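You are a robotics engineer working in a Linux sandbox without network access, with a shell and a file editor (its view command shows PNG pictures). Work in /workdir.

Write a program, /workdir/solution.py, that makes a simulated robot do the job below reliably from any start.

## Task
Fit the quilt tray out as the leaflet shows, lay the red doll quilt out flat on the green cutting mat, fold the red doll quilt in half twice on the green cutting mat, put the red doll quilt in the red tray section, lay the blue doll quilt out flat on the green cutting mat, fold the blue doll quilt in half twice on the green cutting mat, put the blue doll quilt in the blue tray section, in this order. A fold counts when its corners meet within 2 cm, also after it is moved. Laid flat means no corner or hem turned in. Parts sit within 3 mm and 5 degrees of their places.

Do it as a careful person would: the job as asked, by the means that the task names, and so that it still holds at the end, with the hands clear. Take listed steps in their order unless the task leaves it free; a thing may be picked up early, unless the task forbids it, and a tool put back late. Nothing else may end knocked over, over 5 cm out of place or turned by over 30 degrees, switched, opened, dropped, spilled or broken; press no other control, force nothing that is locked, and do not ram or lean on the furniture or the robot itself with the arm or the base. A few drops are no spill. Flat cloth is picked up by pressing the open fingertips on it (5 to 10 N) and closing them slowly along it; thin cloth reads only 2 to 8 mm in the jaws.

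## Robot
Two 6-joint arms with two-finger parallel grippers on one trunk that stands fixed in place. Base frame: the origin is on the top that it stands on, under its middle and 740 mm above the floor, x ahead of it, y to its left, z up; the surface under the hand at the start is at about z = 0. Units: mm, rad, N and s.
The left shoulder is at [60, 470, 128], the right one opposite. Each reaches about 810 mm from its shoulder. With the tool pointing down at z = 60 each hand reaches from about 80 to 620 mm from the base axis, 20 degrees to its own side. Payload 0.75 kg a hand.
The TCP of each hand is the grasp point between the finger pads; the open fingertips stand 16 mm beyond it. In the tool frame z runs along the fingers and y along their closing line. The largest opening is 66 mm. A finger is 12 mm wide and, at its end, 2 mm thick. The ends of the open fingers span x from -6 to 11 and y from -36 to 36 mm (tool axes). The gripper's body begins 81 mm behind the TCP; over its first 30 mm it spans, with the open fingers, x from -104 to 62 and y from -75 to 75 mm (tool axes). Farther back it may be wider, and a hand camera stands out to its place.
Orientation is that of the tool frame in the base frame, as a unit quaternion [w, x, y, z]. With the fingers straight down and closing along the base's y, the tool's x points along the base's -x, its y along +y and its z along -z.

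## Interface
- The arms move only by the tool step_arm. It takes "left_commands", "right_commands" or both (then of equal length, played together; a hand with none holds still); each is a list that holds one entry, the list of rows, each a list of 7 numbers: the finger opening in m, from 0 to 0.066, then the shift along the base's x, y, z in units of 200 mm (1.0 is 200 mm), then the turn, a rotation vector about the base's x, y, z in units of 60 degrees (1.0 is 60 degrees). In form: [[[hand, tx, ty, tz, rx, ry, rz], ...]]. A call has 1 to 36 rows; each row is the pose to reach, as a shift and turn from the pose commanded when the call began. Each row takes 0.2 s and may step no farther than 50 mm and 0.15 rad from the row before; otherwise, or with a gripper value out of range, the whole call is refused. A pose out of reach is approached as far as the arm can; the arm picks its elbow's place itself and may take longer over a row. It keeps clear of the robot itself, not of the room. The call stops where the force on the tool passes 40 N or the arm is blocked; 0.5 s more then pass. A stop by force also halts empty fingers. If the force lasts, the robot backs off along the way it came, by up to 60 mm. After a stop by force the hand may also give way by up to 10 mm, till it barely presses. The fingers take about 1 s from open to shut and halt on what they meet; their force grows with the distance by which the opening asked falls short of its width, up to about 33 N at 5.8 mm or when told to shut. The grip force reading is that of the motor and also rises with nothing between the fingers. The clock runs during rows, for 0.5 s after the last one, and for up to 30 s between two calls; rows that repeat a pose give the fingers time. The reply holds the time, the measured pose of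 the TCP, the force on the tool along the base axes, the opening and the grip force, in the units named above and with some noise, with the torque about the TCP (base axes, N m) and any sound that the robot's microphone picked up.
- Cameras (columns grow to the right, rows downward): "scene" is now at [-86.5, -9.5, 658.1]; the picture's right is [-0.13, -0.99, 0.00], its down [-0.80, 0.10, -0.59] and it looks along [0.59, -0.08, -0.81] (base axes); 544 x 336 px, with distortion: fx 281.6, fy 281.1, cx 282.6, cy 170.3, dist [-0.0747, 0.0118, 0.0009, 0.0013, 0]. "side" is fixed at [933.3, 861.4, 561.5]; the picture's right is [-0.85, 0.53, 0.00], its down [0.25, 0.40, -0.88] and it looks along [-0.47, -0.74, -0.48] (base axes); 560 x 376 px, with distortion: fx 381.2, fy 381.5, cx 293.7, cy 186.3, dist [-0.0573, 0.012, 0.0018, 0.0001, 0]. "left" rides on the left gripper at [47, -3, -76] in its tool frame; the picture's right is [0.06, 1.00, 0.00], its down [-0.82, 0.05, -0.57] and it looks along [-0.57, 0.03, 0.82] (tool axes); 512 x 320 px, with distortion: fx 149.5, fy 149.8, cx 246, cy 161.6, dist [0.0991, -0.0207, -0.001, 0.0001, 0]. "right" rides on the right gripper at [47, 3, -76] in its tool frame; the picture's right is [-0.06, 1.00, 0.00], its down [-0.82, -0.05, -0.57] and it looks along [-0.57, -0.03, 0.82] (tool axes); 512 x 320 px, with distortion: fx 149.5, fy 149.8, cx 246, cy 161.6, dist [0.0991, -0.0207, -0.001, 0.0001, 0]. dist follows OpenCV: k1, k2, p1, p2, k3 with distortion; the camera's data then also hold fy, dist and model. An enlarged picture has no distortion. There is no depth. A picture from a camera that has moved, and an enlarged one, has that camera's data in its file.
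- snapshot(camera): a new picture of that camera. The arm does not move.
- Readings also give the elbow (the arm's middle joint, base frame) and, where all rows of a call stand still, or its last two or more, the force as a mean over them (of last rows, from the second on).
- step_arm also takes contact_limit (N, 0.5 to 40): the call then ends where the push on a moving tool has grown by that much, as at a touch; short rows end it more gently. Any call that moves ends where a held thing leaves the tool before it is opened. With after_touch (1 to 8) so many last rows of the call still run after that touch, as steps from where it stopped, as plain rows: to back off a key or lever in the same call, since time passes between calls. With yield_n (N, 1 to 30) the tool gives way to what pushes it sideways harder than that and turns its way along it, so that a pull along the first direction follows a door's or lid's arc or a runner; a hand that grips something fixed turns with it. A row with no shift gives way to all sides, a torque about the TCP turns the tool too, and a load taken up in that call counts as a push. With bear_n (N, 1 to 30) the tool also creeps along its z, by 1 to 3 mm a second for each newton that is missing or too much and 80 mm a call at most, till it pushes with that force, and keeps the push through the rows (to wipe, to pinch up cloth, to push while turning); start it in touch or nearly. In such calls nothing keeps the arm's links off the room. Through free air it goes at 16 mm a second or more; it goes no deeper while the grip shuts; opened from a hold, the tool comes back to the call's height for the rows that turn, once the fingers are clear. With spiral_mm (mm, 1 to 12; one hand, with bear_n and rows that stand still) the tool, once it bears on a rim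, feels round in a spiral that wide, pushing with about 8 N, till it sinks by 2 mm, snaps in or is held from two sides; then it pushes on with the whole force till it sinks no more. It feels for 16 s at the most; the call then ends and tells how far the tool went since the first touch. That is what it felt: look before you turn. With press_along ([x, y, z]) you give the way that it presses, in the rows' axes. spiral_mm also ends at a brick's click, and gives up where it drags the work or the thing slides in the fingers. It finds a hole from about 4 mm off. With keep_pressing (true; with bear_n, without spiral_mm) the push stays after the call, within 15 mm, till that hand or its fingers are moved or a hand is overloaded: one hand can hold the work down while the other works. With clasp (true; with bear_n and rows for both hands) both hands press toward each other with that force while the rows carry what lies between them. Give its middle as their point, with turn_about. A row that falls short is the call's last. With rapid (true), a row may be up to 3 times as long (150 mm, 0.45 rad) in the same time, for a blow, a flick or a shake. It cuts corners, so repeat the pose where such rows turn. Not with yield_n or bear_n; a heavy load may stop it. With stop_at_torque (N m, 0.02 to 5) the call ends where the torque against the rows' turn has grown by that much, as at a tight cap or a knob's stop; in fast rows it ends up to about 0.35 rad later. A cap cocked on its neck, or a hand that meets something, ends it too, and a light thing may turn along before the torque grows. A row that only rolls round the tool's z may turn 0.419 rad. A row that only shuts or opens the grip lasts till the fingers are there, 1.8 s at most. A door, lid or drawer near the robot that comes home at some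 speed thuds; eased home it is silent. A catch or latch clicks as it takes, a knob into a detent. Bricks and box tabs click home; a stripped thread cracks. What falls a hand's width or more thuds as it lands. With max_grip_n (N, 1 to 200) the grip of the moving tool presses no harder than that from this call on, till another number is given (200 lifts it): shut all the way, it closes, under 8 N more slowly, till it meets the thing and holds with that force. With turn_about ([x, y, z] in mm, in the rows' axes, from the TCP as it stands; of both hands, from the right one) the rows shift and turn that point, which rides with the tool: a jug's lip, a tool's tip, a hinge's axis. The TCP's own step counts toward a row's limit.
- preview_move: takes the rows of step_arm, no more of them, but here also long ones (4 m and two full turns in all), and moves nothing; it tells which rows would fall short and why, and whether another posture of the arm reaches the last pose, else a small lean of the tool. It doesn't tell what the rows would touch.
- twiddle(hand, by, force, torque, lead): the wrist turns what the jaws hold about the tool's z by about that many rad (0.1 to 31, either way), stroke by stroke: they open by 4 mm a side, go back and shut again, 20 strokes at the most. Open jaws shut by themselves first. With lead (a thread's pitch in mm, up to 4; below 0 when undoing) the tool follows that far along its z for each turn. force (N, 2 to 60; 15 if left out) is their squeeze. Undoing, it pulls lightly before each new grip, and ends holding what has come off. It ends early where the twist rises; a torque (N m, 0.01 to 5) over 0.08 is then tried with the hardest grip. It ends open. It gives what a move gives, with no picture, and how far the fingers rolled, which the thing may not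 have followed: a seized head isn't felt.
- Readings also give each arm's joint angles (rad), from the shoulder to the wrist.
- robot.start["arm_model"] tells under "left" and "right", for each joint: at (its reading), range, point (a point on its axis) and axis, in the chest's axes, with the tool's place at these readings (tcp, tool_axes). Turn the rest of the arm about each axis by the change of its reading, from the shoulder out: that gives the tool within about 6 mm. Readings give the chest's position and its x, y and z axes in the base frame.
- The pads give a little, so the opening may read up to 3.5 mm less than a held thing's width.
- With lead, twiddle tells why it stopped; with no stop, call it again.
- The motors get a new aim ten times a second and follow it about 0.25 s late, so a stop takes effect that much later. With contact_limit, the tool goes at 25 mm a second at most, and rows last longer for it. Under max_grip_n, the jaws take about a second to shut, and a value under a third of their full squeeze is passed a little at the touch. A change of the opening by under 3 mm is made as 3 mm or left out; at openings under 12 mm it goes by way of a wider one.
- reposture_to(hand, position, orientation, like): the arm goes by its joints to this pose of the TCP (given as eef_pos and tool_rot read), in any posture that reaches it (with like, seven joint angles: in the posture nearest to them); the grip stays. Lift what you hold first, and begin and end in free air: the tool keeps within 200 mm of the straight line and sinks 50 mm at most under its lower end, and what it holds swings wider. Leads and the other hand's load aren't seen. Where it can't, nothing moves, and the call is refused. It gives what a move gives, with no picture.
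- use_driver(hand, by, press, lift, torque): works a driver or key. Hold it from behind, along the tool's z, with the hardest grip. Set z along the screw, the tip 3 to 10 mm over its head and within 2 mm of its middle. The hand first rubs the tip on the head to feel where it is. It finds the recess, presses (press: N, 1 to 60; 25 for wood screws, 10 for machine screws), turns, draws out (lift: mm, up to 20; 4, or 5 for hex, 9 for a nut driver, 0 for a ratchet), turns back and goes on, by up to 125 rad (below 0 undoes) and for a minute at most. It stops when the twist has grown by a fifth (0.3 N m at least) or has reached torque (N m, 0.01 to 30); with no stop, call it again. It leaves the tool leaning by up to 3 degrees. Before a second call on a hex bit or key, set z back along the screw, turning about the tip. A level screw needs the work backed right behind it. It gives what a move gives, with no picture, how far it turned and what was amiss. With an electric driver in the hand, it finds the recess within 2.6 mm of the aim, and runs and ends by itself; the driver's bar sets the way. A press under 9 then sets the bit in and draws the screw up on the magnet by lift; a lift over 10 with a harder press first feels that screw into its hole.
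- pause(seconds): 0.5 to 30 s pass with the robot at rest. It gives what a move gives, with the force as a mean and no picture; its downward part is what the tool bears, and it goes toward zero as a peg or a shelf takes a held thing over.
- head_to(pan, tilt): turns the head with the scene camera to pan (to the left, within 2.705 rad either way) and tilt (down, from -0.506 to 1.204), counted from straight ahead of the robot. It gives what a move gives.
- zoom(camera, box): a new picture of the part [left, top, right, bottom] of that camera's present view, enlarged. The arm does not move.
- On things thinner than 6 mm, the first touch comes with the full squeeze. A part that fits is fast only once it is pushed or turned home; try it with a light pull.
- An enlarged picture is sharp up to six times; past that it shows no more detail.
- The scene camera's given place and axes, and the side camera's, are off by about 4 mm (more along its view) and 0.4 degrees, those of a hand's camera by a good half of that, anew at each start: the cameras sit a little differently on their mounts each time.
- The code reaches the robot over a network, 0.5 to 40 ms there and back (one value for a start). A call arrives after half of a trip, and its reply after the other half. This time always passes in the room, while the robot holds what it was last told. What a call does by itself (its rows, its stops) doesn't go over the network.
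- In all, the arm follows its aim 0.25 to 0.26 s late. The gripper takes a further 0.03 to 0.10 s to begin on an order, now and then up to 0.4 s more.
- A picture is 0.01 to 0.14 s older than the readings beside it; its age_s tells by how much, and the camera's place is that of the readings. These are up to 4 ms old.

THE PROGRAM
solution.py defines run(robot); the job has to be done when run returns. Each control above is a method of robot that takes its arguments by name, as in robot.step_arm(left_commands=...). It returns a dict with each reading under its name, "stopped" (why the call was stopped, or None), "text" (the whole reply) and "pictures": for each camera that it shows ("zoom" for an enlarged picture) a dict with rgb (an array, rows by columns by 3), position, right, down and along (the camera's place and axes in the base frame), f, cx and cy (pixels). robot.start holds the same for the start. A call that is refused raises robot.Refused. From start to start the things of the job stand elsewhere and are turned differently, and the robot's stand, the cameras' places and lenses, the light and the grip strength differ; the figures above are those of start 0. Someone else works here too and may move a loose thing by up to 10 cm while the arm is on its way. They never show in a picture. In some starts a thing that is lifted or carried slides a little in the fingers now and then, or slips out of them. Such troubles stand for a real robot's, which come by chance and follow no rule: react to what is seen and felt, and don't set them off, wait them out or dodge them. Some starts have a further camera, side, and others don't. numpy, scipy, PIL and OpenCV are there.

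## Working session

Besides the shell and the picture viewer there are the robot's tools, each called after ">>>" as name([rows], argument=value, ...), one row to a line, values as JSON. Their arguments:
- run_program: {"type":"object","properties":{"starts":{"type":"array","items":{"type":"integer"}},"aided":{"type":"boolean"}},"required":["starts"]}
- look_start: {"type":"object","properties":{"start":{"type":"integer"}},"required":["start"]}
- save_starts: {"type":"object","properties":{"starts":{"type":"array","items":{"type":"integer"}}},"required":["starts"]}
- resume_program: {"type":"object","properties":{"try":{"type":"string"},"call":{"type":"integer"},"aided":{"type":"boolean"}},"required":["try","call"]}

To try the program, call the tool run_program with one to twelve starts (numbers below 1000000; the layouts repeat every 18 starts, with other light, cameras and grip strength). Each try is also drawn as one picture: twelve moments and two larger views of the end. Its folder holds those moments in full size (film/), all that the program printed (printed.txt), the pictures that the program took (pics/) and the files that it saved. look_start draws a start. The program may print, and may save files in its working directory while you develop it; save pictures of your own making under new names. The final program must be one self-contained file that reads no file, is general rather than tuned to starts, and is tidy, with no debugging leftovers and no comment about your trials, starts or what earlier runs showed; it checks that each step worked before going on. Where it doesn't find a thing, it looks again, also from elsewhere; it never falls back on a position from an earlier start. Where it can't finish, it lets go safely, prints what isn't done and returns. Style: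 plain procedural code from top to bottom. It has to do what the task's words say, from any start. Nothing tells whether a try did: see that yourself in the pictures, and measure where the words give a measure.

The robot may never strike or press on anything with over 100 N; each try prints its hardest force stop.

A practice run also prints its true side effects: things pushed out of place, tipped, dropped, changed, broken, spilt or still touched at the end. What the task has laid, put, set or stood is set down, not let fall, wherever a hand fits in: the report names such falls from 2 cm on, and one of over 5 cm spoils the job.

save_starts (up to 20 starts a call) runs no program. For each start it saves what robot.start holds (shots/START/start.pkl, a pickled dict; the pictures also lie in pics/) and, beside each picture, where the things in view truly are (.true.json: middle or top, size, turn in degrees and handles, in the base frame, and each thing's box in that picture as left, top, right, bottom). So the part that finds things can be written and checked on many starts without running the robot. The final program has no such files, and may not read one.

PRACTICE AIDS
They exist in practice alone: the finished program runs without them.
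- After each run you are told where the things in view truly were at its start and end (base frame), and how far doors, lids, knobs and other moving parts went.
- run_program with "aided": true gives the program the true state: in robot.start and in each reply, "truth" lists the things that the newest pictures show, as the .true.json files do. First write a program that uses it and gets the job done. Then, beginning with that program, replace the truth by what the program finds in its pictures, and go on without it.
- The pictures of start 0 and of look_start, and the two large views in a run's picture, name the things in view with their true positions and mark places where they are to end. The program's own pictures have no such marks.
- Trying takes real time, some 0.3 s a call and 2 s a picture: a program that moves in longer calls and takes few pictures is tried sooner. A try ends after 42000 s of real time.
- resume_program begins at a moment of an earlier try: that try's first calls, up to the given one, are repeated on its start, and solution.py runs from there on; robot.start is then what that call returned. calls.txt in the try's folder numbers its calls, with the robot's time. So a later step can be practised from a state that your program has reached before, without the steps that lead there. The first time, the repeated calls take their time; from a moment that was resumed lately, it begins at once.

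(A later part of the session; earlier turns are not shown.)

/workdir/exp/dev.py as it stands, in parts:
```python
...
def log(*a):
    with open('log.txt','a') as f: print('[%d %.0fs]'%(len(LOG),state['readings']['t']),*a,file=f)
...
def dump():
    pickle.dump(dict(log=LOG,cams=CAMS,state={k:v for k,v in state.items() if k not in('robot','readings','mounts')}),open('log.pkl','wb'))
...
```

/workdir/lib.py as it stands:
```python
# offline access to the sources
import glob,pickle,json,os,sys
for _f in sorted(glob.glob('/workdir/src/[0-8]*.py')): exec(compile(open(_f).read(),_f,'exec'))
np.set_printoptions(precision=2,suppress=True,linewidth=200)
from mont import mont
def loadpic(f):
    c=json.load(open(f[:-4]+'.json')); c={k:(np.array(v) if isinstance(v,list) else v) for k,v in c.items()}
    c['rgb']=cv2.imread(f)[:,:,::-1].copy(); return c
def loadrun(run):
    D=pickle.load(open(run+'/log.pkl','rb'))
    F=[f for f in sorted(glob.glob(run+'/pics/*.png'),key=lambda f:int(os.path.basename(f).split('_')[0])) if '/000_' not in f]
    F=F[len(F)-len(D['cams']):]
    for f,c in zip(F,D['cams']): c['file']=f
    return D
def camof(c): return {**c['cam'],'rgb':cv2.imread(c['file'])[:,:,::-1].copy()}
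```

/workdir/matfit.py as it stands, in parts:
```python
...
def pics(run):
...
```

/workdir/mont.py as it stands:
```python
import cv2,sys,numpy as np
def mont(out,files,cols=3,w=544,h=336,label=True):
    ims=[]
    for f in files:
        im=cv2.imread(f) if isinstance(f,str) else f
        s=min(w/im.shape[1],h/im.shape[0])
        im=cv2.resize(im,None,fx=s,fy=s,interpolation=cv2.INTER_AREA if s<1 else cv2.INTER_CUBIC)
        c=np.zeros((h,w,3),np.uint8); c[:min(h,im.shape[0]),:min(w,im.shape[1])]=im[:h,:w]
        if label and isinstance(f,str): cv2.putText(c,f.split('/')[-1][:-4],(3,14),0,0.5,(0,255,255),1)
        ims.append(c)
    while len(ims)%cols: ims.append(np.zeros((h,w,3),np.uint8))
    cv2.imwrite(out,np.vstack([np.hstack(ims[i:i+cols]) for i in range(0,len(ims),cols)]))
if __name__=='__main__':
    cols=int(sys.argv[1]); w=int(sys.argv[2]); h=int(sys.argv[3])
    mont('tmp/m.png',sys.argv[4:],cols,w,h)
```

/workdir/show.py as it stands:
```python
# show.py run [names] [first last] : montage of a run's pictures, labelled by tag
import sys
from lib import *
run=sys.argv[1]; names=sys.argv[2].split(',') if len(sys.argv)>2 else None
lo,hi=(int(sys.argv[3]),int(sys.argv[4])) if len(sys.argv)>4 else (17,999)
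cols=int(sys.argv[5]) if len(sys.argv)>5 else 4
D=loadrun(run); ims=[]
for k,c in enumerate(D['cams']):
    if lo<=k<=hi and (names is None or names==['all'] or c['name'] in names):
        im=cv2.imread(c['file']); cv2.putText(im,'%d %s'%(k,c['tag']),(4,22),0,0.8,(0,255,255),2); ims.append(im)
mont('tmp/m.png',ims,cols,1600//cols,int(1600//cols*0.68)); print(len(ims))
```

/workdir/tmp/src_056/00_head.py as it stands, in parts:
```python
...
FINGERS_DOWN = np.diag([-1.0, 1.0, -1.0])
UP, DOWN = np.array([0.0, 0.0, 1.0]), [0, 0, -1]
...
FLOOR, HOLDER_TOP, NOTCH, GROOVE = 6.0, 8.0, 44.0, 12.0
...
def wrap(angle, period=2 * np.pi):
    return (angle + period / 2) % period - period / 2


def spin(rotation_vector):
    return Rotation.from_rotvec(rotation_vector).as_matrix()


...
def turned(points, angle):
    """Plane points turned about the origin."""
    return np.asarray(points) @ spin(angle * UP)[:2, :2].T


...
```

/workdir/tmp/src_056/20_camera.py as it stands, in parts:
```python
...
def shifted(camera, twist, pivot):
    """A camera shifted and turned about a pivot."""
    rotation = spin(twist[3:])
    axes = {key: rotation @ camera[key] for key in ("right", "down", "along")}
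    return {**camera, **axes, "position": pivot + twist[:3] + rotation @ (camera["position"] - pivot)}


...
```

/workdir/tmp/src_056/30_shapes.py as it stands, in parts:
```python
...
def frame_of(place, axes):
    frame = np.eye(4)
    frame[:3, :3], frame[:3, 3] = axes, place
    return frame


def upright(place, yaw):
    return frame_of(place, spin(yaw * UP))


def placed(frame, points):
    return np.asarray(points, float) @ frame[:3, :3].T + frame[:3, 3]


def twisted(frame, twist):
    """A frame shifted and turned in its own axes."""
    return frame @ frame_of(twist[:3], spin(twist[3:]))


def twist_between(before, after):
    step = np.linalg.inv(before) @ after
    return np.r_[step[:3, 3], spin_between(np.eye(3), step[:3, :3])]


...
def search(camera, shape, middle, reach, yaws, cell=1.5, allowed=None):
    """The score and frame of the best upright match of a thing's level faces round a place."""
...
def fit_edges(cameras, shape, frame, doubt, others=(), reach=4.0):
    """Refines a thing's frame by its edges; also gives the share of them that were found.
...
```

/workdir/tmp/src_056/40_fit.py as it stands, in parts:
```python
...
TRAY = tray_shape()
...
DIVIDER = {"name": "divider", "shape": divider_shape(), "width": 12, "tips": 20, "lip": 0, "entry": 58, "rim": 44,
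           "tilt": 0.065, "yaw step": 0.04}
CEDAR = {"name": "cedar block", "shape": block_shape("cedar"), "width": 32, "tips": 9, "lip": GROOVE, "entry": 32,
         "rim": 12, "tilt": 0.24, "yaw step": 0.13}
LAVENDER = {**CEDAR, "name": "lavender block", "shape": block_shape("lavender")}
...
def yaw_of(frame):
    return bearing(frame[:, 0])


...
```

```bash
cd /workdir; sed -n 233,452p runs/056_start57/log.txt | grep -v "pic " | awk '!/fit r26/ || /q 0.[3-9]/' | cut -c1-200; python3 - <<'E'
from lib import *
D=loadrun('runs/056_start57')
import re
for k,c in enumerate(D['cams']):
    if 134<=c['n']<=170: print(k,c['n'],c['name'],end='; ')
E
```

```text
[134 178s] take -> [-0.8 -0.0 8.6 | yaw 180.0 tilt -0.1 0.0]
[134 178s] line_up ... lavender block 0.0 0
[135 181s]   move right (372.7 -423.7 84.5 | 89.8 0.0 13.7) err (0.3 1.3 7.1 | -0.1 0.6 0.7) F [7.3, 0.7, -0.5] gap 31.4 
[136 181s]     fit r229 1 q 0.70 [373.0 -423.8 0.2 | yaw -0.2 tilt 0.0 -0.1] moved (1.0 1.4 -0.4 | 0.1 -0.1 0.0)
[137 181s]     fit r229 1 q 0.77 [371.9 -424.4 0.8 | yaw -0.2 tilt -0.0 -0.1] moved (-0.0 0.6 0.0 | -0.0 0.0 -0.0)
[139 181s]     fit r26 2 q 0.52 [372.8 -420.8 84.0 | yaw 90.2 tilt 15.0 -0.7] moved (-1.2 0.3 0.8 | -0.0 -0.7 0.3)
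[139 181s]     fit r26 2 q 0.42 [374.2 -422.3 81.9 | yaw 89.9 tilt 15.0 -0.5] moved (2.8 -1.2 -0.8 | 0.1 -0.7 0.0)
[139 181s]     fit r26 2 q 0.48 [372.9 -420.8 83.7 | yaw 90.2 tilt 15.4 -0.7] moved (-1.2 0.1 0.7 | 0.0 4.7 0.3)
[139 181s]     fit r26 2 q 0.51 [372.6 -421.1 84.7 | yaw 90.3 tilt 12.3 -0.8] moved (-1.5 0.4 1.4 | -0.2 -3.6 0.5)
[139 181s]     fit r26 2 q 0.41 [374.1 -422.3 82.2 | yaw 89.9 tilt 14.5 -0.6] moved (2.9 -1.1 -0.3 | -0.0 -5.9 0.0)
[139 181s]     fit r26 2 q 0.33 [372.7 -418.2 83.2 | yaw 90.1 tilt 24.2 -0.6] moved (0.9 0.4 -0.9 | 0.0 2.1 0.1)
[139 181s]     fit r97 2 q 0.46 [372.6 -426.0 5.9 | yaw 89.8 tilt 0.0 0.1] moved (-0.2 0.0 -0.2 | 0.1 0.1 0.0)
[140 186s]   settle right 1 calls (373.0 -421.6 77.9 | 89.5 -0.1 13.0) err (-0.0 0.1 -1.7 | -0.1 -0.2 -0.1)
[141 186s]     fit r229 1 q 0.70 [372.8 -423.6 0.4 | yaw -0.2 tilt 0.0 -0.0] moved (0.8 0.8 -0.3 | 0.0 -0.1 0.0)
[142 186s]     fit r229 1 q 0.80 [372.1 -425.5 0.8 | yaw -0.2 tilt -0.0 -0.1] moved (0.3 -1.3 -0.2 | -0.0 -0.1 0.1)
[144 186s]     fit r26 2 q 0.38 [372.6 -421.4 68.7 | yaw 89.7 tilt 13.6 0.3] moved (-1.2 0.1 0.4 | 0.0 -0.1 0.1)
[144 186s]     fit r26 2 q 0.35 [373.7 -422.4 67.2 | yaw 89.6 tilt 13.9 0.4] moved (3.5 -1.0 -0.9 | 0.0 -0.4 -0.0)
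[144 186s]     fit r26 2 q 0.36 [372.6 -421.0 68.5 | yaw 89.7 tilt 14.7 0.3] moved (-0.8 0.1 0.2 | 0.0 4.5 0.0)
[144 186s]     fit r26 2 q 0.35 [372.6 -421.6 68.6 | yaw 90.1 tilt 11.0 0.2] moved (-1.4 0.0 0.3 | -0.0 -3.2 0.4)
[144 186s]     fit r26 2 q 0.39 [373.7 -422.5 67.3 | yaw 89.7 tilt 13.1 0.3] moved (3.5 -1.0 -0.3 | 0.0 -5.3 0.0)
[144 186s]     fit r26 2 q 0.30 [372.6 -418.2 68.6 | yaw 89.6 tilt 23.2 0.4] moved (1.7 0.1 -0.8 | 0.1 2.4 -0.0)
[144 186s]     fit r97 2 q 0.38 [372.3 -427.1 6.3 | yaw 89.9 tilt -0.0 0.1] moved (-0.0 0.4 0.3 | 0.0 0.0 0.0)
[147 196s]   settle right 3 calls (371.8 -420.3 79.5 | 89.5 -0.1 13.4) err (0.2 0.5 -0.1 | 0.2 -0.0 0.0)
[148 196s]     fit r229 1 q 0.70 [372.8 -423.7 0.4 | yaw -0.2 tilt 0.0 -0.0] moved (0.8 1.8 -0.4 | 0.0 -0.1 -0.0)
[149 196s]     fit r229 1 q 0.63 [371.8 -426.1 0.7 | yaw -0.1 tilt -0.0 -0.1] moved (-0.3 -0.5 -0.0 | -0.0 -0.0 0.1)
[151 196s]     fit r26 2 q 0.37 [373.6 -421.8 69.2 | yaw 90.1 tilt 14.3 0.2] moved (-1.2 -1.0 -1.0 | 0.1 -0.7 0.0)
[151 196s]     fit r26 2 q 0.37 [373.6 -421.7 69.1 | yaw 90.1 tilt 14.6 0.2] moved (-1.2 -0.9 -1.0 | 0.1 4.7 0.0)
[151 196s]     fit r26 2 q 0.32 [373.2 -421.7 69.8 | yaw 90.1 tilt 13.0 -0.0] moved (-1.0 -0.6 -0.6 | -0.1 -5.0 0.1)
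[151 196s]     fit r26 2 q 0.39 [373.8 -422.2 68.9 | yaw 89.9 tilt 13.9 0.2] moved (4.4 -1.1 -0.8 | 0.1 -6.0 -0.1)
[151 196s]     fit r26 2 q 0.30 [372.0 -416.4 71.8 | yaw 90.0 tilt 23.7 0.1] moved (-1.3 0.6 0.5 | 0.0 1.9 0.0)
[151 196s]     fit r97 2 q 0.40 [372.1 -427.8 6.1 | yaw 89.9 tilt -0.0 0.2] moved (-0.0 -0.1 -0.2 | 0.1 0.0 -0.0)
[152 201s]   settle right 1 calls (370.5 -419.5 80.9 | 89.6 -0.1 13.1) err (0.4 -0.2 0.3 | -0.4 -0.0 0.0)
[153 201s]     fit r229 1 q 0.70 [372.9 -423.7 0.2 | yaw -0.2 tilt 0.1 -0.1] moved (1.2 2.3 -0.5 | 0.0 -0.1 -0.1)
[154 201s]     fit r229 1 q 0.57 [371.8 -425.7 0.8 | yaw -0.1 tilt 0.0 -0.1] moved (-0.0 0.5 0.2 | 0.0 0.0 0.0)
[156 201s]     fit r26 2 q 0.32 [372.3 -421.9 70.2 | yaw 89.5 tilt 13.6 0.3] moved (0.1 0.5 -0.5 | 0.0 0.0 0.1)
[156 201s]     fit r26 2 q 0.31 [373.5 -422.7 68.4 | yaw 89.6 tilt 14.5 0.4] moved (-1.3 -0.8 -2.0 | 0.1 4.8 0.1)
[156 201s]     fit r26 2 q 0.34 [372.4 -422.2 70.0 | yaw 89.5 tilt 12.9 0.2] moved (-0.2 0.3 -0.7 | -0.1 -5.0 0.1)
[156 201s]     fit r26 2 q 0.32 [373.8 -423.3 68.1 | yaw 89.4 tilt 13.7 0.4] moved (4.4 -1.1 -1.8 | 0.0 -5.8 -0.0)
[156 201s]     fit r97 2 q 0.41 [372.5 -427.6 5.7 | yaw 89.9 tilt -0.1 0.2] moved (-0.2 -0.3 -0.4 | 0.0 0.0 -0.0)
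[156 201s] line_up -> [4.6 -1.9 9.7 | yaw 179.7 tilt -0.6 -0.1]
[156 201s] push_home ... lavender block 0.0 0
[157 208s]   move right (370.8 -423.8 50.3 | 89.6 -0.2 -0.7) err (1.1 3.2 10.8 | 0.4 0.5 6.4) F [1.0, 0.9, 0.3] gap 31.4 stopped in row 24 (right hand): the force on the tool changed by as much as was
[158 210s]   move right (371.9 -420.6 79.3 | 90.0 0.4 5.8) err (-2.8 -0.2 1.3 | 0.4 0.1 0.2) F [0.8, 0.0, -4.5] gap 31.4 
[158 210s] push_home -> False
[158 210s] line_up ... lavender block 0.0 1.5
69 136 scene; 70 137 right; 71 138 scene; 72 139 right; 73 141 scene; 74 142 right; 75 143 scene; 76 144 right; 77 148 scene; 78 149 right; 79 150 scene; 80 151 right; 81 153 scene; 82 154 right; 83 155 scene; 84 156 right; 85 159 scene; 86 160 right; 87 161 scene; 88 162 right; 89 165 scene; 90 166 right; 91 167 scene; 92 168 right; 
```

```bash
cd /workdir; python3 show.py runs/056_start57 all 69 84 4; python3 -c "
from lib import *
D=loadrun('runs/056_start57')
for k in (72,76,80,84): print([ (t['name'],t['centre'],t['yaw'],t['tilt']) for t in D['cams'][k]['truth'] if t['name'] in('lavender block','tray divider','oak quilt tray')], D['cams'][k]['tools']['right'][0])
print(D['state']['mat'])
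"
```

```text
16
[('oak quilt tray', [373.0, -419.0, 25.0], -90.0, 0), ('tray divider', [373.0, -420.0, 34.0], 90.0, 0), ('lavender block', [372.0, -419.0, 99.0], -1.0, 15)] [ 372.95 -422.32   91.61]
[('oak quilt tray', [373.0, -419.0, 25.0], -90.0, 0), ('tray divider', [373.0, -420.0, 34.0], 90.0, 0), ('lavender block', [373.0, -418.0, 84.0], -1.0, 13)] [ 373.01 -421.5    76.21]
[('oak quilt tray', [373.0, -419.0, 25.0], -90.0, 0), ('tray divider', [373.0, -420.0, 34.0], 90.0, 0), ('lavender block', [372.0, -416.0, 87.0], 0.0, 14)] [ 371.94 -419.89   79.41]
[('oak quilt tray', [373.0, -419.0, 25.0], -90.0, 0), ('tray divider', [373.0, -420.0, 34.0], 90.0, 0), ('lavender block', [370.0, -416.0, 89.0], -1.0, 13)] [ 370.91 -419.72   81.12]
[380.33 -55.42  -0.  ]
```

View /workdir/tmp/m.png

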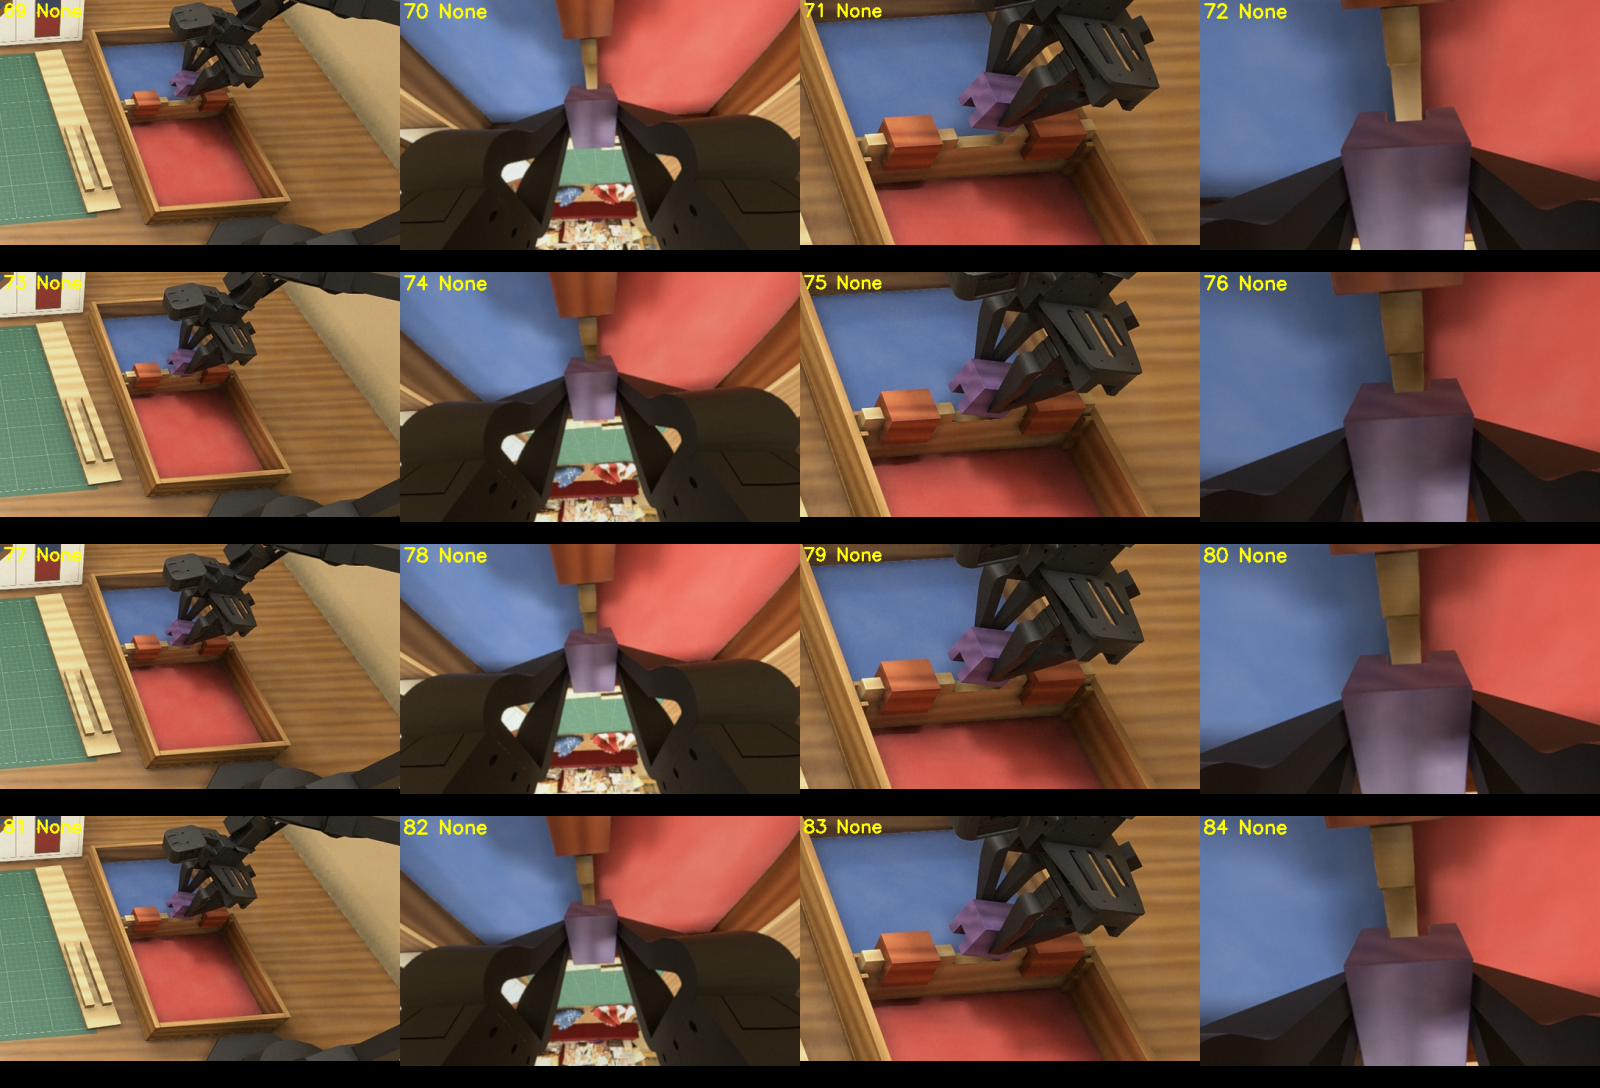

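```bash
cd /workdir; cat > tmp/lu.py <<'E'
# rounds of line_up in recorded runs
from lib import *
import re
def rounds(run):
    D=loadrun(run); L=open(run+'/log.txt').read().split('\n'); out=[]; cur=None; held=None; pics=[]; first=False
    for l in L:
        m=re.search(r'\] take -> \[(\S+) (\S+) (\S+) \| yaw (\S+) tilt (\S+)',l)
        if m: v=[float(x) for x in m.groups()]; held=frame_of([v[0],0,v[2]],spin([0,np.radians(v[4]),0])@FINGERS_DOWN); first=True
        m=re.search(r'\] line_up \.\.\. (divider|cedar block|lavender block) (\S+)',l)
        if m: cur=({'divider':DIVIDER,'cedar block':CEDAR,'lavender block':LAVENDER}[m.group(1)],None if m.group(1)=='divider' else float(m.group(2))); pics=[]; n=0
        m=re.search(r'\]   pic (\d+) (\w+)',l)
        if m and cur:
            pics.append(int(m.group(1)))
            if [D['cams'][k]['name'] for k in pics[-4:]]==['scene','right','scene','right']:
                out.append(dict(run=run,part=cur[0],notch=cur[1],cams=[D['cams'][k] for k in pics[-4:]],k=pics[-1],held=held,first=first,n=n,last=False)); pics=[]; first=False; n+=1
        m=re.search(r'\] line_up -> \[(\S+) (\S+) (\S+) \| yaw (\S+) tilt (\S+)',l)
        if m and out: out[-1]['last']=True; out[-1]['old']=[float(x) for x in m.groups()]
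        if 'line_up ->' in l: cur=None
        m=re.search(r'push_home -> (\w+)',l)
        if m and out: out[-1]['ok']=m.group(1)
    return D,out
def true_rel(r):
    T=r['cams'][2]['truth']
    if not T: return None
    tip=r['cams'][3]['tools']['right'][0]
    P=[t for t in T if t['name']==('tray divider' if r['notch'] is None else r['part']['name'])]
    B=[t for t in T if t['name']==('oak quilt tray' if r['notch'] is None else 'tray divider')]
    if not P or not B: return None
    P=min(P,key=lambda t:np.linalg.norm(np.array(t['centre'])-tip)); B=B[0]
    tr=[t for t in T if t['name']=='oak quilt tray'][0]
    yaw=np.radians(wrap(tr['yaw']+90,180)); d=np.array(P['centre'])-B['centre']; d[:2]=turned(d[:2],-yaw)
    if r['notch'] is None: d[2]-=9
    else: d[1]-=r['notch']; d[2]-=20
    return d,P['tilt'],wrap(P['yaw']-(B['yaw']+(0 if r['notch'] is None else 90)),180)
if __name__=='__main__':
    for run in sys.argv[1:]:
        D,R=rounds(run)
        for r in R:
            if r['last']: print(run[5:],r['part']['name'][:3],r['notch'],r['k'],true_rel(r),r['old'],r.get('ok'))
E
PYTHONPATH=. python3 tmp/lu.py runs/056_start* | awk '{c[$1]++; if (c[$1]<=9) print}' | sed 's/array//; s/np.float64//' | cut -c1-150
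```

```text
Traceback (most recent call last):
  File "/workdir/tmp/lu.py", line 2, in <module>
    from lib import *
  File "/workdir/lib.py", line 3, in <module>
    for _f in sorted(glob.glob('/workdir/src/[0-8]*.py')): exec(compile(open(_f).read(),_f,'exec'))
                                                           ~~~~^^^^^^^^^^^^^^^^^^^^^^^^^^^^^^^^^^^^
  File "/workdir/src/00_head.py", line 9, in <module>
    import cv2
ModuleNotFoundError: No module named 'cv2'
```

```bash
cd /workdir; echo $PYTHONPATH; cp tmp/lu.py lu.py; python3 lu.py runs/056_start* | awk '{c[$1]++; if (c[$1]<=9) print}' | sed 's/array//; s/np.float64//' | cut -c1-150
```

```text
056_start47 div None 26 (([-0.89,  3.03, 59.  ]), 4, 0.0) [0.6, -0.5, 18.6, 179.9, 0.1] True
056_start47 ced 60.0 40 (([ 0.16,  2.03, 31.  ]), 13, 0.0) [0.5, 0.7, 6.5, 179.7, -0.4] True
056_start47 ced -60.0 54 (([-0.06,  0.97, 31.  ]), 13, 0.0) [1.1, 0.7, 7.4, 179.7, -0.3] True
056_start47 lav 0.0 68 (([-0.96,  1.03, 29.  ]), 14, 0.0) [0.5, 0.8, 8.4, 179.4, -0.5] True
056_start48 div None 26 (([-1.95,  3.03, 59.  ]), 4, 0.0) [-0.8, -0.1, 23.0, -180.0, -0.0] True
056_start48 ced 60.0 44 (([ 0.08,  2.01, 31.  ]), 13, 0.0) [0.7, -0.4, 7.8, -179.9, -0.7] True
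056_start48 ced -60.0 62 (([ 0.01,  2.99, 32.  ]), 13, 0.0) [3.8, -0.2, 9.7, -180.0, -0.5] True
056_start48 lav 0.0 88 (([ 0.03,  2.  , 31.  ]), 15, -1.0) [1.1, -0.1, 11.0, 179.2, 0.8] True
056_start49 div None 30 (([ 0.,  2., 58.]), 4, 0.0) [-0.3, -0.0, 21.0, 179.9, 0.0] True
056_start49 ced 60.0 56 (([-1.,  2., 32.]), 14, 0.0) [2.4, 0.2, 13.0, 179.6, 0.6] True
056_start49 ced -60.0 75 (([ 0.,  2., 31.]), 14, 0.0) [1.5, 1.2, 12.1, 179.6, 1.8] False
056_start49 ced -60.0 87 (([-2.,  3., 32.]), 14, 0.0) [4.6, -0.2, 17.9, 179.9, 1.6] True
056_start49 lav 0.0 113 (([-3.,  5., 37.]), 14, 0.0) [7.1, -2.6, 10.9, 179.5, 1.1] False
056_start49 lav 0.0 133 (([-7.,  7., 40.]), 15, -1.0) [7.1, -2.6, 10.9, 179.5, 1.1] False
056_start49 lav 0.0 149 (([-3.,  1., 35.]), 11, 0.0) [-5.3, -2.6, 7.7, 179.1, -16.6] True
056_start50 div None 26 (([-1.1 ,  1.94, 59.  ]), 4, 0.0) [-1.7, 0.3, 19.3, 179.6, 0.0] True
056_start50 ced 60.0 40 (([-0.3 ,  3.07, 31.  ]), 14, 0.0) [2.1, 0.0, 8.1, 179.7, 0.1] True
056_start50 ced -60.0 54 (([ 1.04,  1.97, 30.  ]), 13, 0.0) [2.4, 0.9, 7.6, 179.6, 0.2] True
056_start50 lav 0.0 68 (([-0.16,  3.  , 32.  ]), 13, 0.0) [2.7, -0.1, 8.5, 179.6, -0.2] True
056_start51 div None 30 (([-3.,  4., 62.]), 4, 1.0) [0.5, 0.9, 28.9, -179.9, 0.6] False
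056_start51 div None 42 (([-5.,  4., 61.]), 4, 1.0) [-4.1, 0.7, 28.5, -179.6, -7.8] False
056_start51 div None 54 (([-2.,  5., 62.]), 5, 1.0) [-11.0, 0.7, 25.1, -179.7, -20.4] True
056_start51 ced 60.0 68 (([-5.,  6., 38.]), 13, 0.0) [3.3, -0.8, 17.9, -179.7, -1.1] False
056_start51 ced 60.0 80 (([-4.,  3., 34.]), 13, 0.0) [1.5, 1.2, 16.6, 179.9, -0.3] False
056_start51 ced 60.0 96 (([ 0.,  2., 33.]), 12, 0.0) [-3.5, 2.0, 13.4, 179.4, -15.6] True
056_start51 ced -60.0 114 (([-5.,  6., 37.]), 13, 1.0) [7.5, 1.8, 20.1, -180.0, -0.4] False
056_start51 ced -60.0 132 (([-6.,  7., 39.]), 13, 0.0) [0.1, 1.7, 17.6, 179.6, -21.3] False
056_start51 ced -60.0 144 (([-3.,  5., 39.]), 34, 0.0) [0.1, 1.7, 17.6, 179.6, -21.3] False
056_start52 div None 26 (([-1.1 ,  2.96, 59.  ]), 4, 0.0) [1.3, 0.4, 21.0, -179.9, 0.3] True
056_start52 ced 60.0 52 (([-5.3 ,  5.86, 36.  ]), 13, 0.0) [3.0, -3.2, 11.0, -179.9, -0.7] False
056_start52 ced 60.0 60 (([-8.33,  6.75, 38.  ]), 13, 0.0) [-0.1, -4.4, 9.4, 179.9, -16.9] False
056_start52 ced 60.0 68 (([-5.37,  7.85, 39.  ]), 15, 0.0) [-2.6, -4.8, 5.2, 179.8, -33.0] False
056_start52 ced 60.0 76 (([-5.27,  4.86, 40.  ]), 27, 0.0) [-3.5, -4.5, 4.1, -179.5, -36.1] False
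056_start53 div None 30 (([-1.,  2., 57.]), 4, 0.0) [1.1, 0.4, 21.1, -179.9, 0.4] True
056_start53 ced 60.0 46 (([ 0.,  3., 33.]), 13, 0.0) [1.6, 0.4, 9.2, -179.7, -0.6] True
056_start53 ced -60.0 64 (([ 0.,  0., 30.]), 14, 0.0) [-0.6, 0.4, 8.4, -179.8, 0.0] True
056_start53 lav 0.0 78 (([-1.,  0., 31.]), 13, 0.0) [1.0, 0.5, 9.5, 180.0, -0.9] True
056_start54 div None 26 (([ 0.1,  2. , 57. ]), 4, 0.0) [0.8, 0.1, 21.2, -179.8, -0.0] True
056_start54 ced 60.0 54 (([ 1.25,  2.02, 31.  ]), 13, 0.0) [0.7, 0.6, 4.3, 179.9, -0.1] True
056_start54 ced -60.0 80 (([ 0.8 , -1.13, 31.  ]), 14, 0.0) [0.2, 0.4, 14.9, -180.0, 0.3] True
056_start54 lav 0.0 106 (([ 0.05,  1.  , 31.  ]), 13, -1.0) [1.3, 0.1, 9.3, 179.1, 1.2] True
056_start55 div None 26 (([-0.03,  2.  , 58.  ]), 4, 1.0) [-0.9, -0.0, 18.1, 179.9, -0.6] True
056_start55 ced 60.0 44 (([-0.08,  2.01, 30.  ]), 14, 0.0) [0.7, 0.6, 8.2, 179.8, 0.2] True
056_start55 ced -60.0 58 (([ 0.01,  1.99, 30.  ]), 13, 0.0) [1.2, 0.3, 8.5, 179.5, -0.5] True
056_start55 lav 0.0 84 (([-1.05,  2.98, 32.  ]), 14, 0.0) [2.9, -0.2, 7.6, 179.6, 0.3] True
056_start56 div None 26 (([-0.03,  2.  , 57.  ]), 4, 0.0) [1.6, 0.0, 22.1, -179.7, 0.2] True
056_start56 ced 60.0 40 (([-0.08,  2.01, 31.  ]), 14, -1.0) [2.8, 0.0, 9.3, -179.8, -0.8] True
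056_start56 ced -60.0 58 (([ 0.03,  0.99, 29.  ]), 14, -1.0) [1.5, 1.2, 6.5, 179.5, 1.3] True
056_start56 lav 0.0 72 (([-1.05,  2.98, 32.  ]), 12, -1.0) [3.3, -0.9, 9.6, -180.0, -2.2] True
056_start57 div None 26 (([ 0.,  2., 58.]), 4, 0.0) [-0.4, 0.6, 19.2, 179.9, -0.1] True
056_start57 ced 60.0 48 (([ 0.,  1., 32.]), 14, -1.0) [2.1, 0.6, 7.5, 179.3, 0.1] True
056_start57 ced -60.0 62 (([ 1.,  3., 31.]), 14, 0.0) [1.8, 0.9, 5.9, 179.6, 0.1] True
056_start57 lav 0.0 84 (([-3.,  4., 35.]), 13, -1.0) [4.6, -1.9, 9.7, 179.7, -0.6] False
056_start57 lav 0.0 92 (([-5.,  6., 34.]), 14, 0.0) [1.3, -2.4, 7.5, 179.6, -16.2] False
056_start57 lav 0.0 112 (([-3.,  4., 36.]), 30, 0.0) [1.6, -4.1, 4.7, 179.3, -14.2] False
056_start57 lav 0.0 132 (([-5.,  9., 37.]), 15, 0.0) [-1.3, -4.9, 5.8, 179.1, -18.2] False
056_start58 div None 34 (([-2.,  3., 59.]), 4, 0.0) [-0.3, 0.0, 21.6, -179.8, -0.0] True
056_start58 ced 60.0 52 (([ 0.,  2., 31.]), 13, 0.0) [2.9, 0.2, 6.6, -179.8, -0.4] True
056_start58 ced -60.0 66 (([ 0.,  1., 30.]), 13, 0.0) [0.9, 0.9, 7.7, 179.6, -0.3] True
056_start58 lav 0.0 80 (([ 1.,  2., 30.]), 13, -1.0) [1.0, 1.4, 7.0, 179.7, -0.4] True
```

```bash
cd /workdir; cat > tmp/lu2.py <<'E'
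from lu import *
import time
def best_fit(cameras, shape, frame, guesses, doubt, others, reach=4.0, enough=1.0):
    best = (frame, 0.0)
    for guess in guesses:
        best = max(best, fit_edges(cameras, shape, twisted(frame, np.array(guess, float)), doubt, others, reach), key=lambda fit: fit[1])
        if best[1] > enough: break
    return best
MODE=os.environ.get('MODE','')
def one(run):
    D,R=rounds(run); out=[]
    mat=D['state']['mat']; S=np.eye(4); tray=None
    for r in R:
        c=[camof(x) for x in r['cams']]; part,notch=r['part'],r['notch']
        tool=frame_of(*r['cams'][3]['tools']['right'])
        if r['first']: held=r['held']
        T=[t for t in r['cams'][0]['truth'] if t['name']=='oak quilt tray'][0]; M=[t for t in r['cams'][0]['truth'] if t['name']=='green cutting mat']
        if tray is None:
            near=upright([*(np.array(T['centre'][:2])-M[0]['top'][:2]+mat[:2]),0],np.radians(wrap(T['yaw']+90,180))+mat[2])
            tray=fit_edges([c[0]],TRAY,near,[5,5,1,.003,.003,.03])[0]
        tray,qt=fit_edges([c[0]],TRAY,tray,[5,5,0.3,.001,.001,.03])
        div=twisted(tray,np.r_[FLOOR*UP,np.pi/2*UP]); inhand=(part['shape'],np.linalg.inv(S)@tool@held); qd=0
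        if notch is not None:
            div,qd=fit_edges([c[2]],DIVIDER['shape'],div,[0.7,0.7,0.1,0.02,0.001,0.005],[(TRAY,tray),inhand],2.5)
        ql=0
        if notch is None:
            if abs((np.linalg.inv(S@tray)@tool)[0,3])>25:
                f,ql=best_fit([c[1]],TRAY,S@tray,[(x,0,0,0,0,0) for x in (0,-4,4,-8,8)],[3,2,2,.004,.004,.01],[(part['shape'],tool@held)],3.0)
                tw=twist_between(S@tray,f); S=twisted(S@tray,tw*[1,0,0,0,0,1])@np.linalg.inv(tray)
        else:
            cam=c[3] if 'z' in MODE else c[1]
            f,ql=best_fit([cam],DIVIDER['shape'],S@div,[(0,x,0,0,0,0) for x in (0,-2.5,2.5)],[2,2,2,.002,.002,.003],[(TRAY,S@tray),(part['shape'],tool@held)],2.5)
            tw=twist_between(S@div,f); S=twisted(S@div,tw*[0,1,0,0,0,0])@np.linalg.inv(div)
        scene=shifted(c[2],twist_between(np.eye(4),S),np.zeros(3)); others=[(TRAY,S@tray)]+([(DIVIDER['shape'],S@div)] if notch is not None else [])
        G=[np.r_[u,0,z,0,p,0] for p in (0,-.1,.1,-.22,.22) for z in (0,-5,-10,5) for u in (0,-5,5)]
        t=time.time()
        f,q=best_fit([scene],part['shape'],tool@held,G,[4,0.01,4,1e-4,0.08,1e-4],others,3.0,enough=float(os.environ.get('EN',0.62)))
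        held=np.linalg.inv(tool)@f
        seat=S@div if notch is None else twisted(S@div,np.r_[notch,0,NOTCH-GROOVE,0,0,0])
        h=28 if notch is None else 16
        d=placed(f,h*UP)-placed(seat,h*UP); d[:2]=turned(d[:2],-yaw_of(S@tray)); tr=true_rel(r)
        tilt=np.degrees(np.arccos(f[2,2]))
        out.append((run[5:],part['name'][:3],notch,r['k'],d-tr[0],tilt-tr[1],q,ql,qd,S[0,3]+0*S[0,1],placed(S,tray[:3,3])[0]-tray[0,3],held[:3,3],time.time()-t,tr[1]))
    return out
if __name__=='__main__':
    from multiprocessing import Pool
    A=[x for o in Pool(os.cpu_count()).map(one,sys.argv[1:]) for x in o]; pickle.dump(A,open('tmp/lu2.pkl','wb'))
    for kind in ('div','ced','lav'):
        E=np.array([np.r_[a[4],a[5]] for a in A if a[1]==kind and a[-1]<20]); print(kind,len(E),'median',np.median(E,0),'sd',E.std(0),'n>2',(abs(E)>2).sum(0),'q',np.percentile([a[6] for a in A if a[1]==kind],[5,25,50]),'ql',np.percentile([a[7] for a in A if a[1]==kind and a[7]],[0,5,50]))
    last=None
    for a in A:
        if (abs(a[4]).max()>2.2 or abs(a[5])>3.5) and a[:3]!=last: last=a[:3]; print(*a[:4],a[4],'%.1f q %.2f ql %.2f qd %.2f'%a[5:9],'S %.1f'%a[10],a[11],a[-1])
E
nproc; time python3 tmp/lu2.py runs/056_start*; MODE=z python3 tmp/lu2.py runs/056_start*
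```

```text
2
div 35 median [-0.03 -0.95 -0.27 -0.23] sd [0.41 0.46 0.48 0.33] n>2 [0 0 0 0] q [0.64 0.7  0.72] ql [0.46 0.47 0.67]
ced 100 median [ 0.43 -0.72  0.05  0.36] sd [0.76 0.66 0.58 0.68] n>2 [2 6 1 1] q [0.61 0.69 0.72] ql [0.45 0.5  0.61]
lav 55 median [ 0.42 -0.76  0.07  0.26] sd [0.63 0.76 0.93 1.68] n>2 [1 4 3 2] q [0.54 0.61 0.64] ql [0.14 0.2  0.34]
056_start49 lav 0.0 121 [ 2.06 -2.4  -2.67] 1.8 q 0.64 ql 0.35 qd 0.39 S -0.7 [ 0.93 -0.    7.97] 15
056_start50 ced 60.0 36 [ 0.76 -2.25 -0.39] 0.2 q 0.74 ql 0.75 qd 0.50 S 1.8 [1.35 0.   9.03] 14
056_start51 ced -60.0 138 [-0.68 -0.02  2.24] -3.8 q 0.55 ql 0.54 qd 0.52 S 4.1 [-6.69 -0.    0.86] 20
056_start51 lav 0.0 387 [ 1.04  2.42 -4.12] -10.8 q 0.29 ql 0.22 qd 0.36 S 3.2 [ 0.61 -0.   13.85] 13
056_start52 ced 60.0 56 [ 2.67 -2.57 -2.  ] -0.1 q 0.69 ql 0.83 qd 0.62 S -0.1 [-3.25 -0.    5.15] 17
div 35 median [-0.03 -0.95 -0.27 -0.23] sd [0.41 0.46 0.48 0.33] n>2 [0 0 0 0] q [0.64 0.7  0.72] ql [0.46 0.47 0.67]
ced 100 median [ 0.57 -0.84 -0.23  0.38] sd [0.7  0.72 0.77 1.56] n>2 [3 7 2 1] q [0.62 0.69 0.72] ql [0.44 0.51 0.66]
lav 55 median [ 0.6  -0.93 -0.17  0.34] sd [0.55 0.71 0.81 1.63] n>2 [0 3 1 2] q [0.54 0.61 0.64] ql [0.12 0.2  0.5 ]
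056_start50 ced 60.0 36 [ 0.98 -2.36 -0.65] 0.3 q 0.74 ql 0.77 qd 0.50 S 1.6 [1.52 0.   9.25] 14
056_start51 ced -60.0 138 [-0.37 -0.34  1.81] -3.7 q 0.55 ql 0.63 qd 0.52 S 3.8 [-6.58 -0.    1.36] 20
056_start51 lav 0.0 387 [ 0.99  2.31 -4.13] -10.6 q 0.29 ql 0.18 qd 0.36 S 3.2 [ 0.79 -0.   13.82] 13
056_start52 ced 60.0 56 [ 2.69 -2.59 -2.02] -0.1 q 0.69 ql 0.74 qd 0.62 S -0.2 [-3.23 -0.    5.18] 17
real	1m21.687s
user	2m2.374s
sys	0m0.870s
```

```bash
cd /workdir; python3 - <<'E'
s=open('tmp/lu2.py').read()
s=s.replace("""            div,qd=fit_edges([c[2]],DIVIDER['shape'],div,[0.7,0.7,0.1,0.02,0.001,0.005],[(TRAY,tray),inhand],2.5)""",
"""            blocks=lambda d:[(CEDAR['shape'],twisted(d,np.r_[n,0,NOTCH-GROOVE,0,0,0])) for n in {60:(),-60:(60,),0:(60,-60)}[notch]]
            div,qd=fit_edges([c[2]],DIVIDER['shape'],div,[0.7,0.7,0.1,0.02,0.001,0.005],[(TRAY,tray),inhand]+blocks(div),2.5)""")
s=s.replace("[(TRAY,S@tray),(part['shape'],tool@held)],2.5)","[(TRAY,S@tray),(part['shape'],tool@held)]+blocks(S@div),2.5)")
s=s.replace("""        t=time.time()
""","""        t=time.time()
        if 'h' in MODE:
            base=held*1; base[1,3]=0
            f,qh=fit_edges([c[3]],part['shape'],tool@base,[3,0.7,3,1e-3,0.08,1e-3],(),2.5)
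            if qh>0.3: held[1,3]=(np.linalg.inv(tool)@f)[1,3]
""")
open('tmp/lu2.py','w').write(s)
E
for m in x zh h; do echo MODE $m; MODE=$m python3 tmp/lu2.py runs/056_start*; done
```

```text
MODE x
div 35 median [-0.03 -0.95 -0.27 -0.23] sd [0.41 0.46 0.48 0.33] n>2 [0 0 0 0] q [0.64 0.7  0.72] ql [0.46 0.47 0.67]
ced 100 median [ 0.39 -0.72  0.03  0.36] sd [0.75 0.65 0.57 0.69] n>2 [2 6 1 2] q [0.42 0.68 0.72] ql [0.43 0.56 0.75]
lav 55 median [ 0.37 -0.77  0.1   0.25] sd [0.71 0.84 1.05 1.67] n>2 [3 5 4 2] q [0.55 0.61 0.64] ql [0.37 0.44 0.62]
056_start49 lav 0.0 121 [ 2.07 -2.41 -2.69] 1.8 q 0.64 ql 0.59 qd 0.55 S -0.7 [ 0.93 -0.    8.  ] 15
056_start50 ced 60.0 36 [ 0.76 -2.25 -0.39] 0.2 q 0.74 ql 0.75 qd 0.50 S 1.8 [1.35 0.   9.03] 14
056_start51 ced -60.0 138 [-0.69 -0.01  2.24] -3.7 q 0.56 ql 0.68 qd 0.61 S 4.1 [-6.71 -0.    0.84] 20
056_start51 lav 0.0 387 [ 0.53  2.71 -3.88] -10.9 q 0.26 ql 0.00 qd 0.51 S 3.7 [ 0.29 -0.   13.68] 13
056_start52 ced 60.0 56 [ 2.67 -2.57 -2.  ] -0.1 q 0.69 ql 0.83 qd 0.62 S -0.1 [-3.25 -0.    5.15] 17
MODE zh
div 35 median [-0.26 -0.76  0.17 -0.23] sd [0.37 0.47 0.36 0.33] n>2 [0 0 0 0] q [0.64 0.7  0.73] ql [0.46 0.47 0.67]
ced 100 median [ 0.24 -0.61  0.21  0.35] sd [0.62 0.64 0.51 0.64] n>2 [1 4 0 1] q [0.62 0.69 0.72] ql [0.42 0.51 0.66]
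lav 55 median [ 0.33 -0.72  0.05  0.26] sd [0.54 0.77 0.88 1.71] n>2 [1 3 2 3] q [0.54 0.6  0.64] ql [0.02 0.43 0.61]
056_start49 lav 0.0 133 [ 2.41 -2.89 -3.34] 1.3 q 0.63 ql 0.42 qd 0.56 S -1.5 [1.17 0.39 8.  ] 15
056_start50 ced 60.0 36 [ 0.74 -2.23 -0.37] 0.2 q 0.74 ql 0.77 qd 0.50 S 1.6 [1.33 0.09 9.01] 14
056_start51 ced -60.0 138 [-0.9   0.16  2.47] -3.7 q 0.55 ql 0.61 qd 0.61 S 3.8 [-6.79  0.53  0.56] 20
056_start51 lav 0.0 387 [ 0.33  2.89 -3.62] -10.9 q 0.25 ql 0.00 qd 0.51 S 3.5 [ 0.04  0.39 13.47] 13
056_start52 ced 60.0 56 [ 2.24 -2.28 -1.45] -0.1 q 0.69 ql 0.74 qd 0.62 S -0.2 [-3.52  0.63  4.61] 17
MODE h
div 35 median [-0.26 -0.76  0.17 -0.23] sd [0.37 0.47 0.36 0.33] n>2 [0 0 0 0] q [0.64 0.7  0.73] ql [0.46 0.47 0.67]
ced 100 median [ 0.09 -0.46  0.41  0.35] sd [0.69 0.66 0.52 0.7 ] n>2 [1 4 0 2] q [0.62 0.69 0.72] ql [0.53 0.58 0.75]
lav 55 median [ 0.16 -0.61  0.28  0.24] sd [0.59 0.66 0.84 1.59] n>2 [1 2 2 2] q [0.54 0.6  0.65] ql [0.37 0.45 0.62]
056_start49 lav 0.0 121 [ 1.88 -2.27 -2.42] 1.8 q 0.64 ql 0.59 qd 0.55 S -0.7 [0.72 0.2  7.77] 15
056_start51 ced -60.0 138 [-1.22  0.47  2.89] -3.8 q 0.55 ql 0.67 qd 0.61 S 4.1 [-6.89  0.53  0.06] 20
056_start51 lav 0.0 387 [ 0.11  1.15 -1.75] -10.2 q 0.25 ql 0.00 qd 0.51 S 3.7 [ 1.44  0.39 11.17] 13
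056_start52 ced 60.0 56 [ 2.28 -2.31 -1.5 ] -0.1 q 0.69 ql 0.82 qd 0.62 S -0.1 [-3.5   0.62  4.66] 17
```

```bash
cd /workdir; sed -i "s/f,qh=fit_edges(\[c\[3\]\]/f,qh=fit_edges([c[1] if 's' in MODE else c[3]]/; s/if qh>0.3: held/QH.append(qh)\n            if qh>0.3: held/; s/^MODE=/QH=[]\nMODE=/; s/^    return out/    print(run[-2:],np.percentile(QH,[0,25,50]),end=' '); return out/" tmp/lu2.py; MODE=hs python3 tmp/lu2.py runs/056_start*;  MODE=hs python3 tmp/lu2.py runs/055_start* runs/053_start*
```

```text
47 [0.68 0.75 0.76] 48 [0.51 0.66 0.68] 51 [0.   0.42 0.68] 52 [0.   0.44 0.67] 49 [0.   0.54 0.64] 50 [0.   0.55 0.65] 53 [0.   0.55 0.68] 54 [0.   0.61 0.68] 55 [0.   0.62 0.69] 56 [0.   0.62 0.69] 57 [0.   0.63 0.7 ] 58 [0.   0.63 0.7 ] div 35 median [-0.17 -0.77  0.02 -0.23] sd [0.38 0.46 0.32 0.33] n>2 [0 0 0 0] q [0.64 0.7  0.73] ql [0.46 0.47 0.67]
ced 100 median [ 0.23 -0.6   0.27  0.36] sd [0.67 0.62 0.47 0.69] n>2 [1 4 0 2] q [0.47 0.68 0.71] ql [0.48 0.56 0.74]
lav 55 median [ 0.3  -0.68  0.21  0.41] sd [0.55 0.74 0.86 1.71] n>2 [0 3 2 3] q [0.54 0.61 0.65] ql [0.37 0.45 0.62]
056_start49 lav 0.0 121 [ 1.88 -2.27 -2.41] 1.8 q 0.64 ql 0.59 qd 0.55 S -0.7 [0.71 0.23 7.76] 15
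056_start51 ced -60.0 138 [-1.02  0.3   2.65] -3.8 q 0.55 ql 0.68 qd 0.61 S 4.1 [-6.82  0.32  0.35] 20
056_start51 lav 0.0 387 [ 0.52  2.77 -3.5 ] -10.6 q 0.30 ql 0.00 qd 0.51 S 3.7 [ 0.2   0.06 13.3 ] 13
056_start52 ced 60.0 56 [ 2.28 -2.31 -1.49] -0.1 q 0.69 ql 0.82 qd 0.62 S -0.1 [-3.49  0.37  4.65] 17
056_start57 lav 0.0 104 [ 0.71 -0.45  0.57] 3.7 q 0.61 ql 0.80 qd 0.57 S 0.1 [-7.81  0.34  0.4 ] 15
41 [0.55 0.68 0.72] 43 [0.44 0.58 0.69] 44 [0.44 0.66 0.7 ] 45 [0.44 0.67 0.71] 46 [0.44 0.68 0.72] 33 [0.32 0.71 0.75] 34 [0.2  0.62 0.72] 40 [0.2  0.64 0.75] multiprocessing.pool.RemoteTraceback: 
"""
Traceback (most recent call last):
  File "/workdir/tmp/lu2.py", line 51, in one
    print(run[-2:],np.percentile(QH,[0,25,50]),end=' '); return out
                   ~~~~~~~~~~~~~^^^^^^^^^^^^^^
IndexError: index -1 is out of bounds for axis 0 with size 0
"""

The above exception was the direct cause of the following exception:

Traceback (most recent call last):
  File "/workdir/tmp/lu2.py", line 54, in <module>
    A=[x for o in Pool(os.cpu_count()).map(one,sys.argv[1:]) for x in o]; pickle.dump(A,open('tmp/lu2.pkl','wb'))
                  ~~~~~~~~~~~~~~~~~~~~~~~~^^^^^^^^^^^^^^^^^^
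IndexError: index -1 is out of bounds for axis 0 with size 0
```

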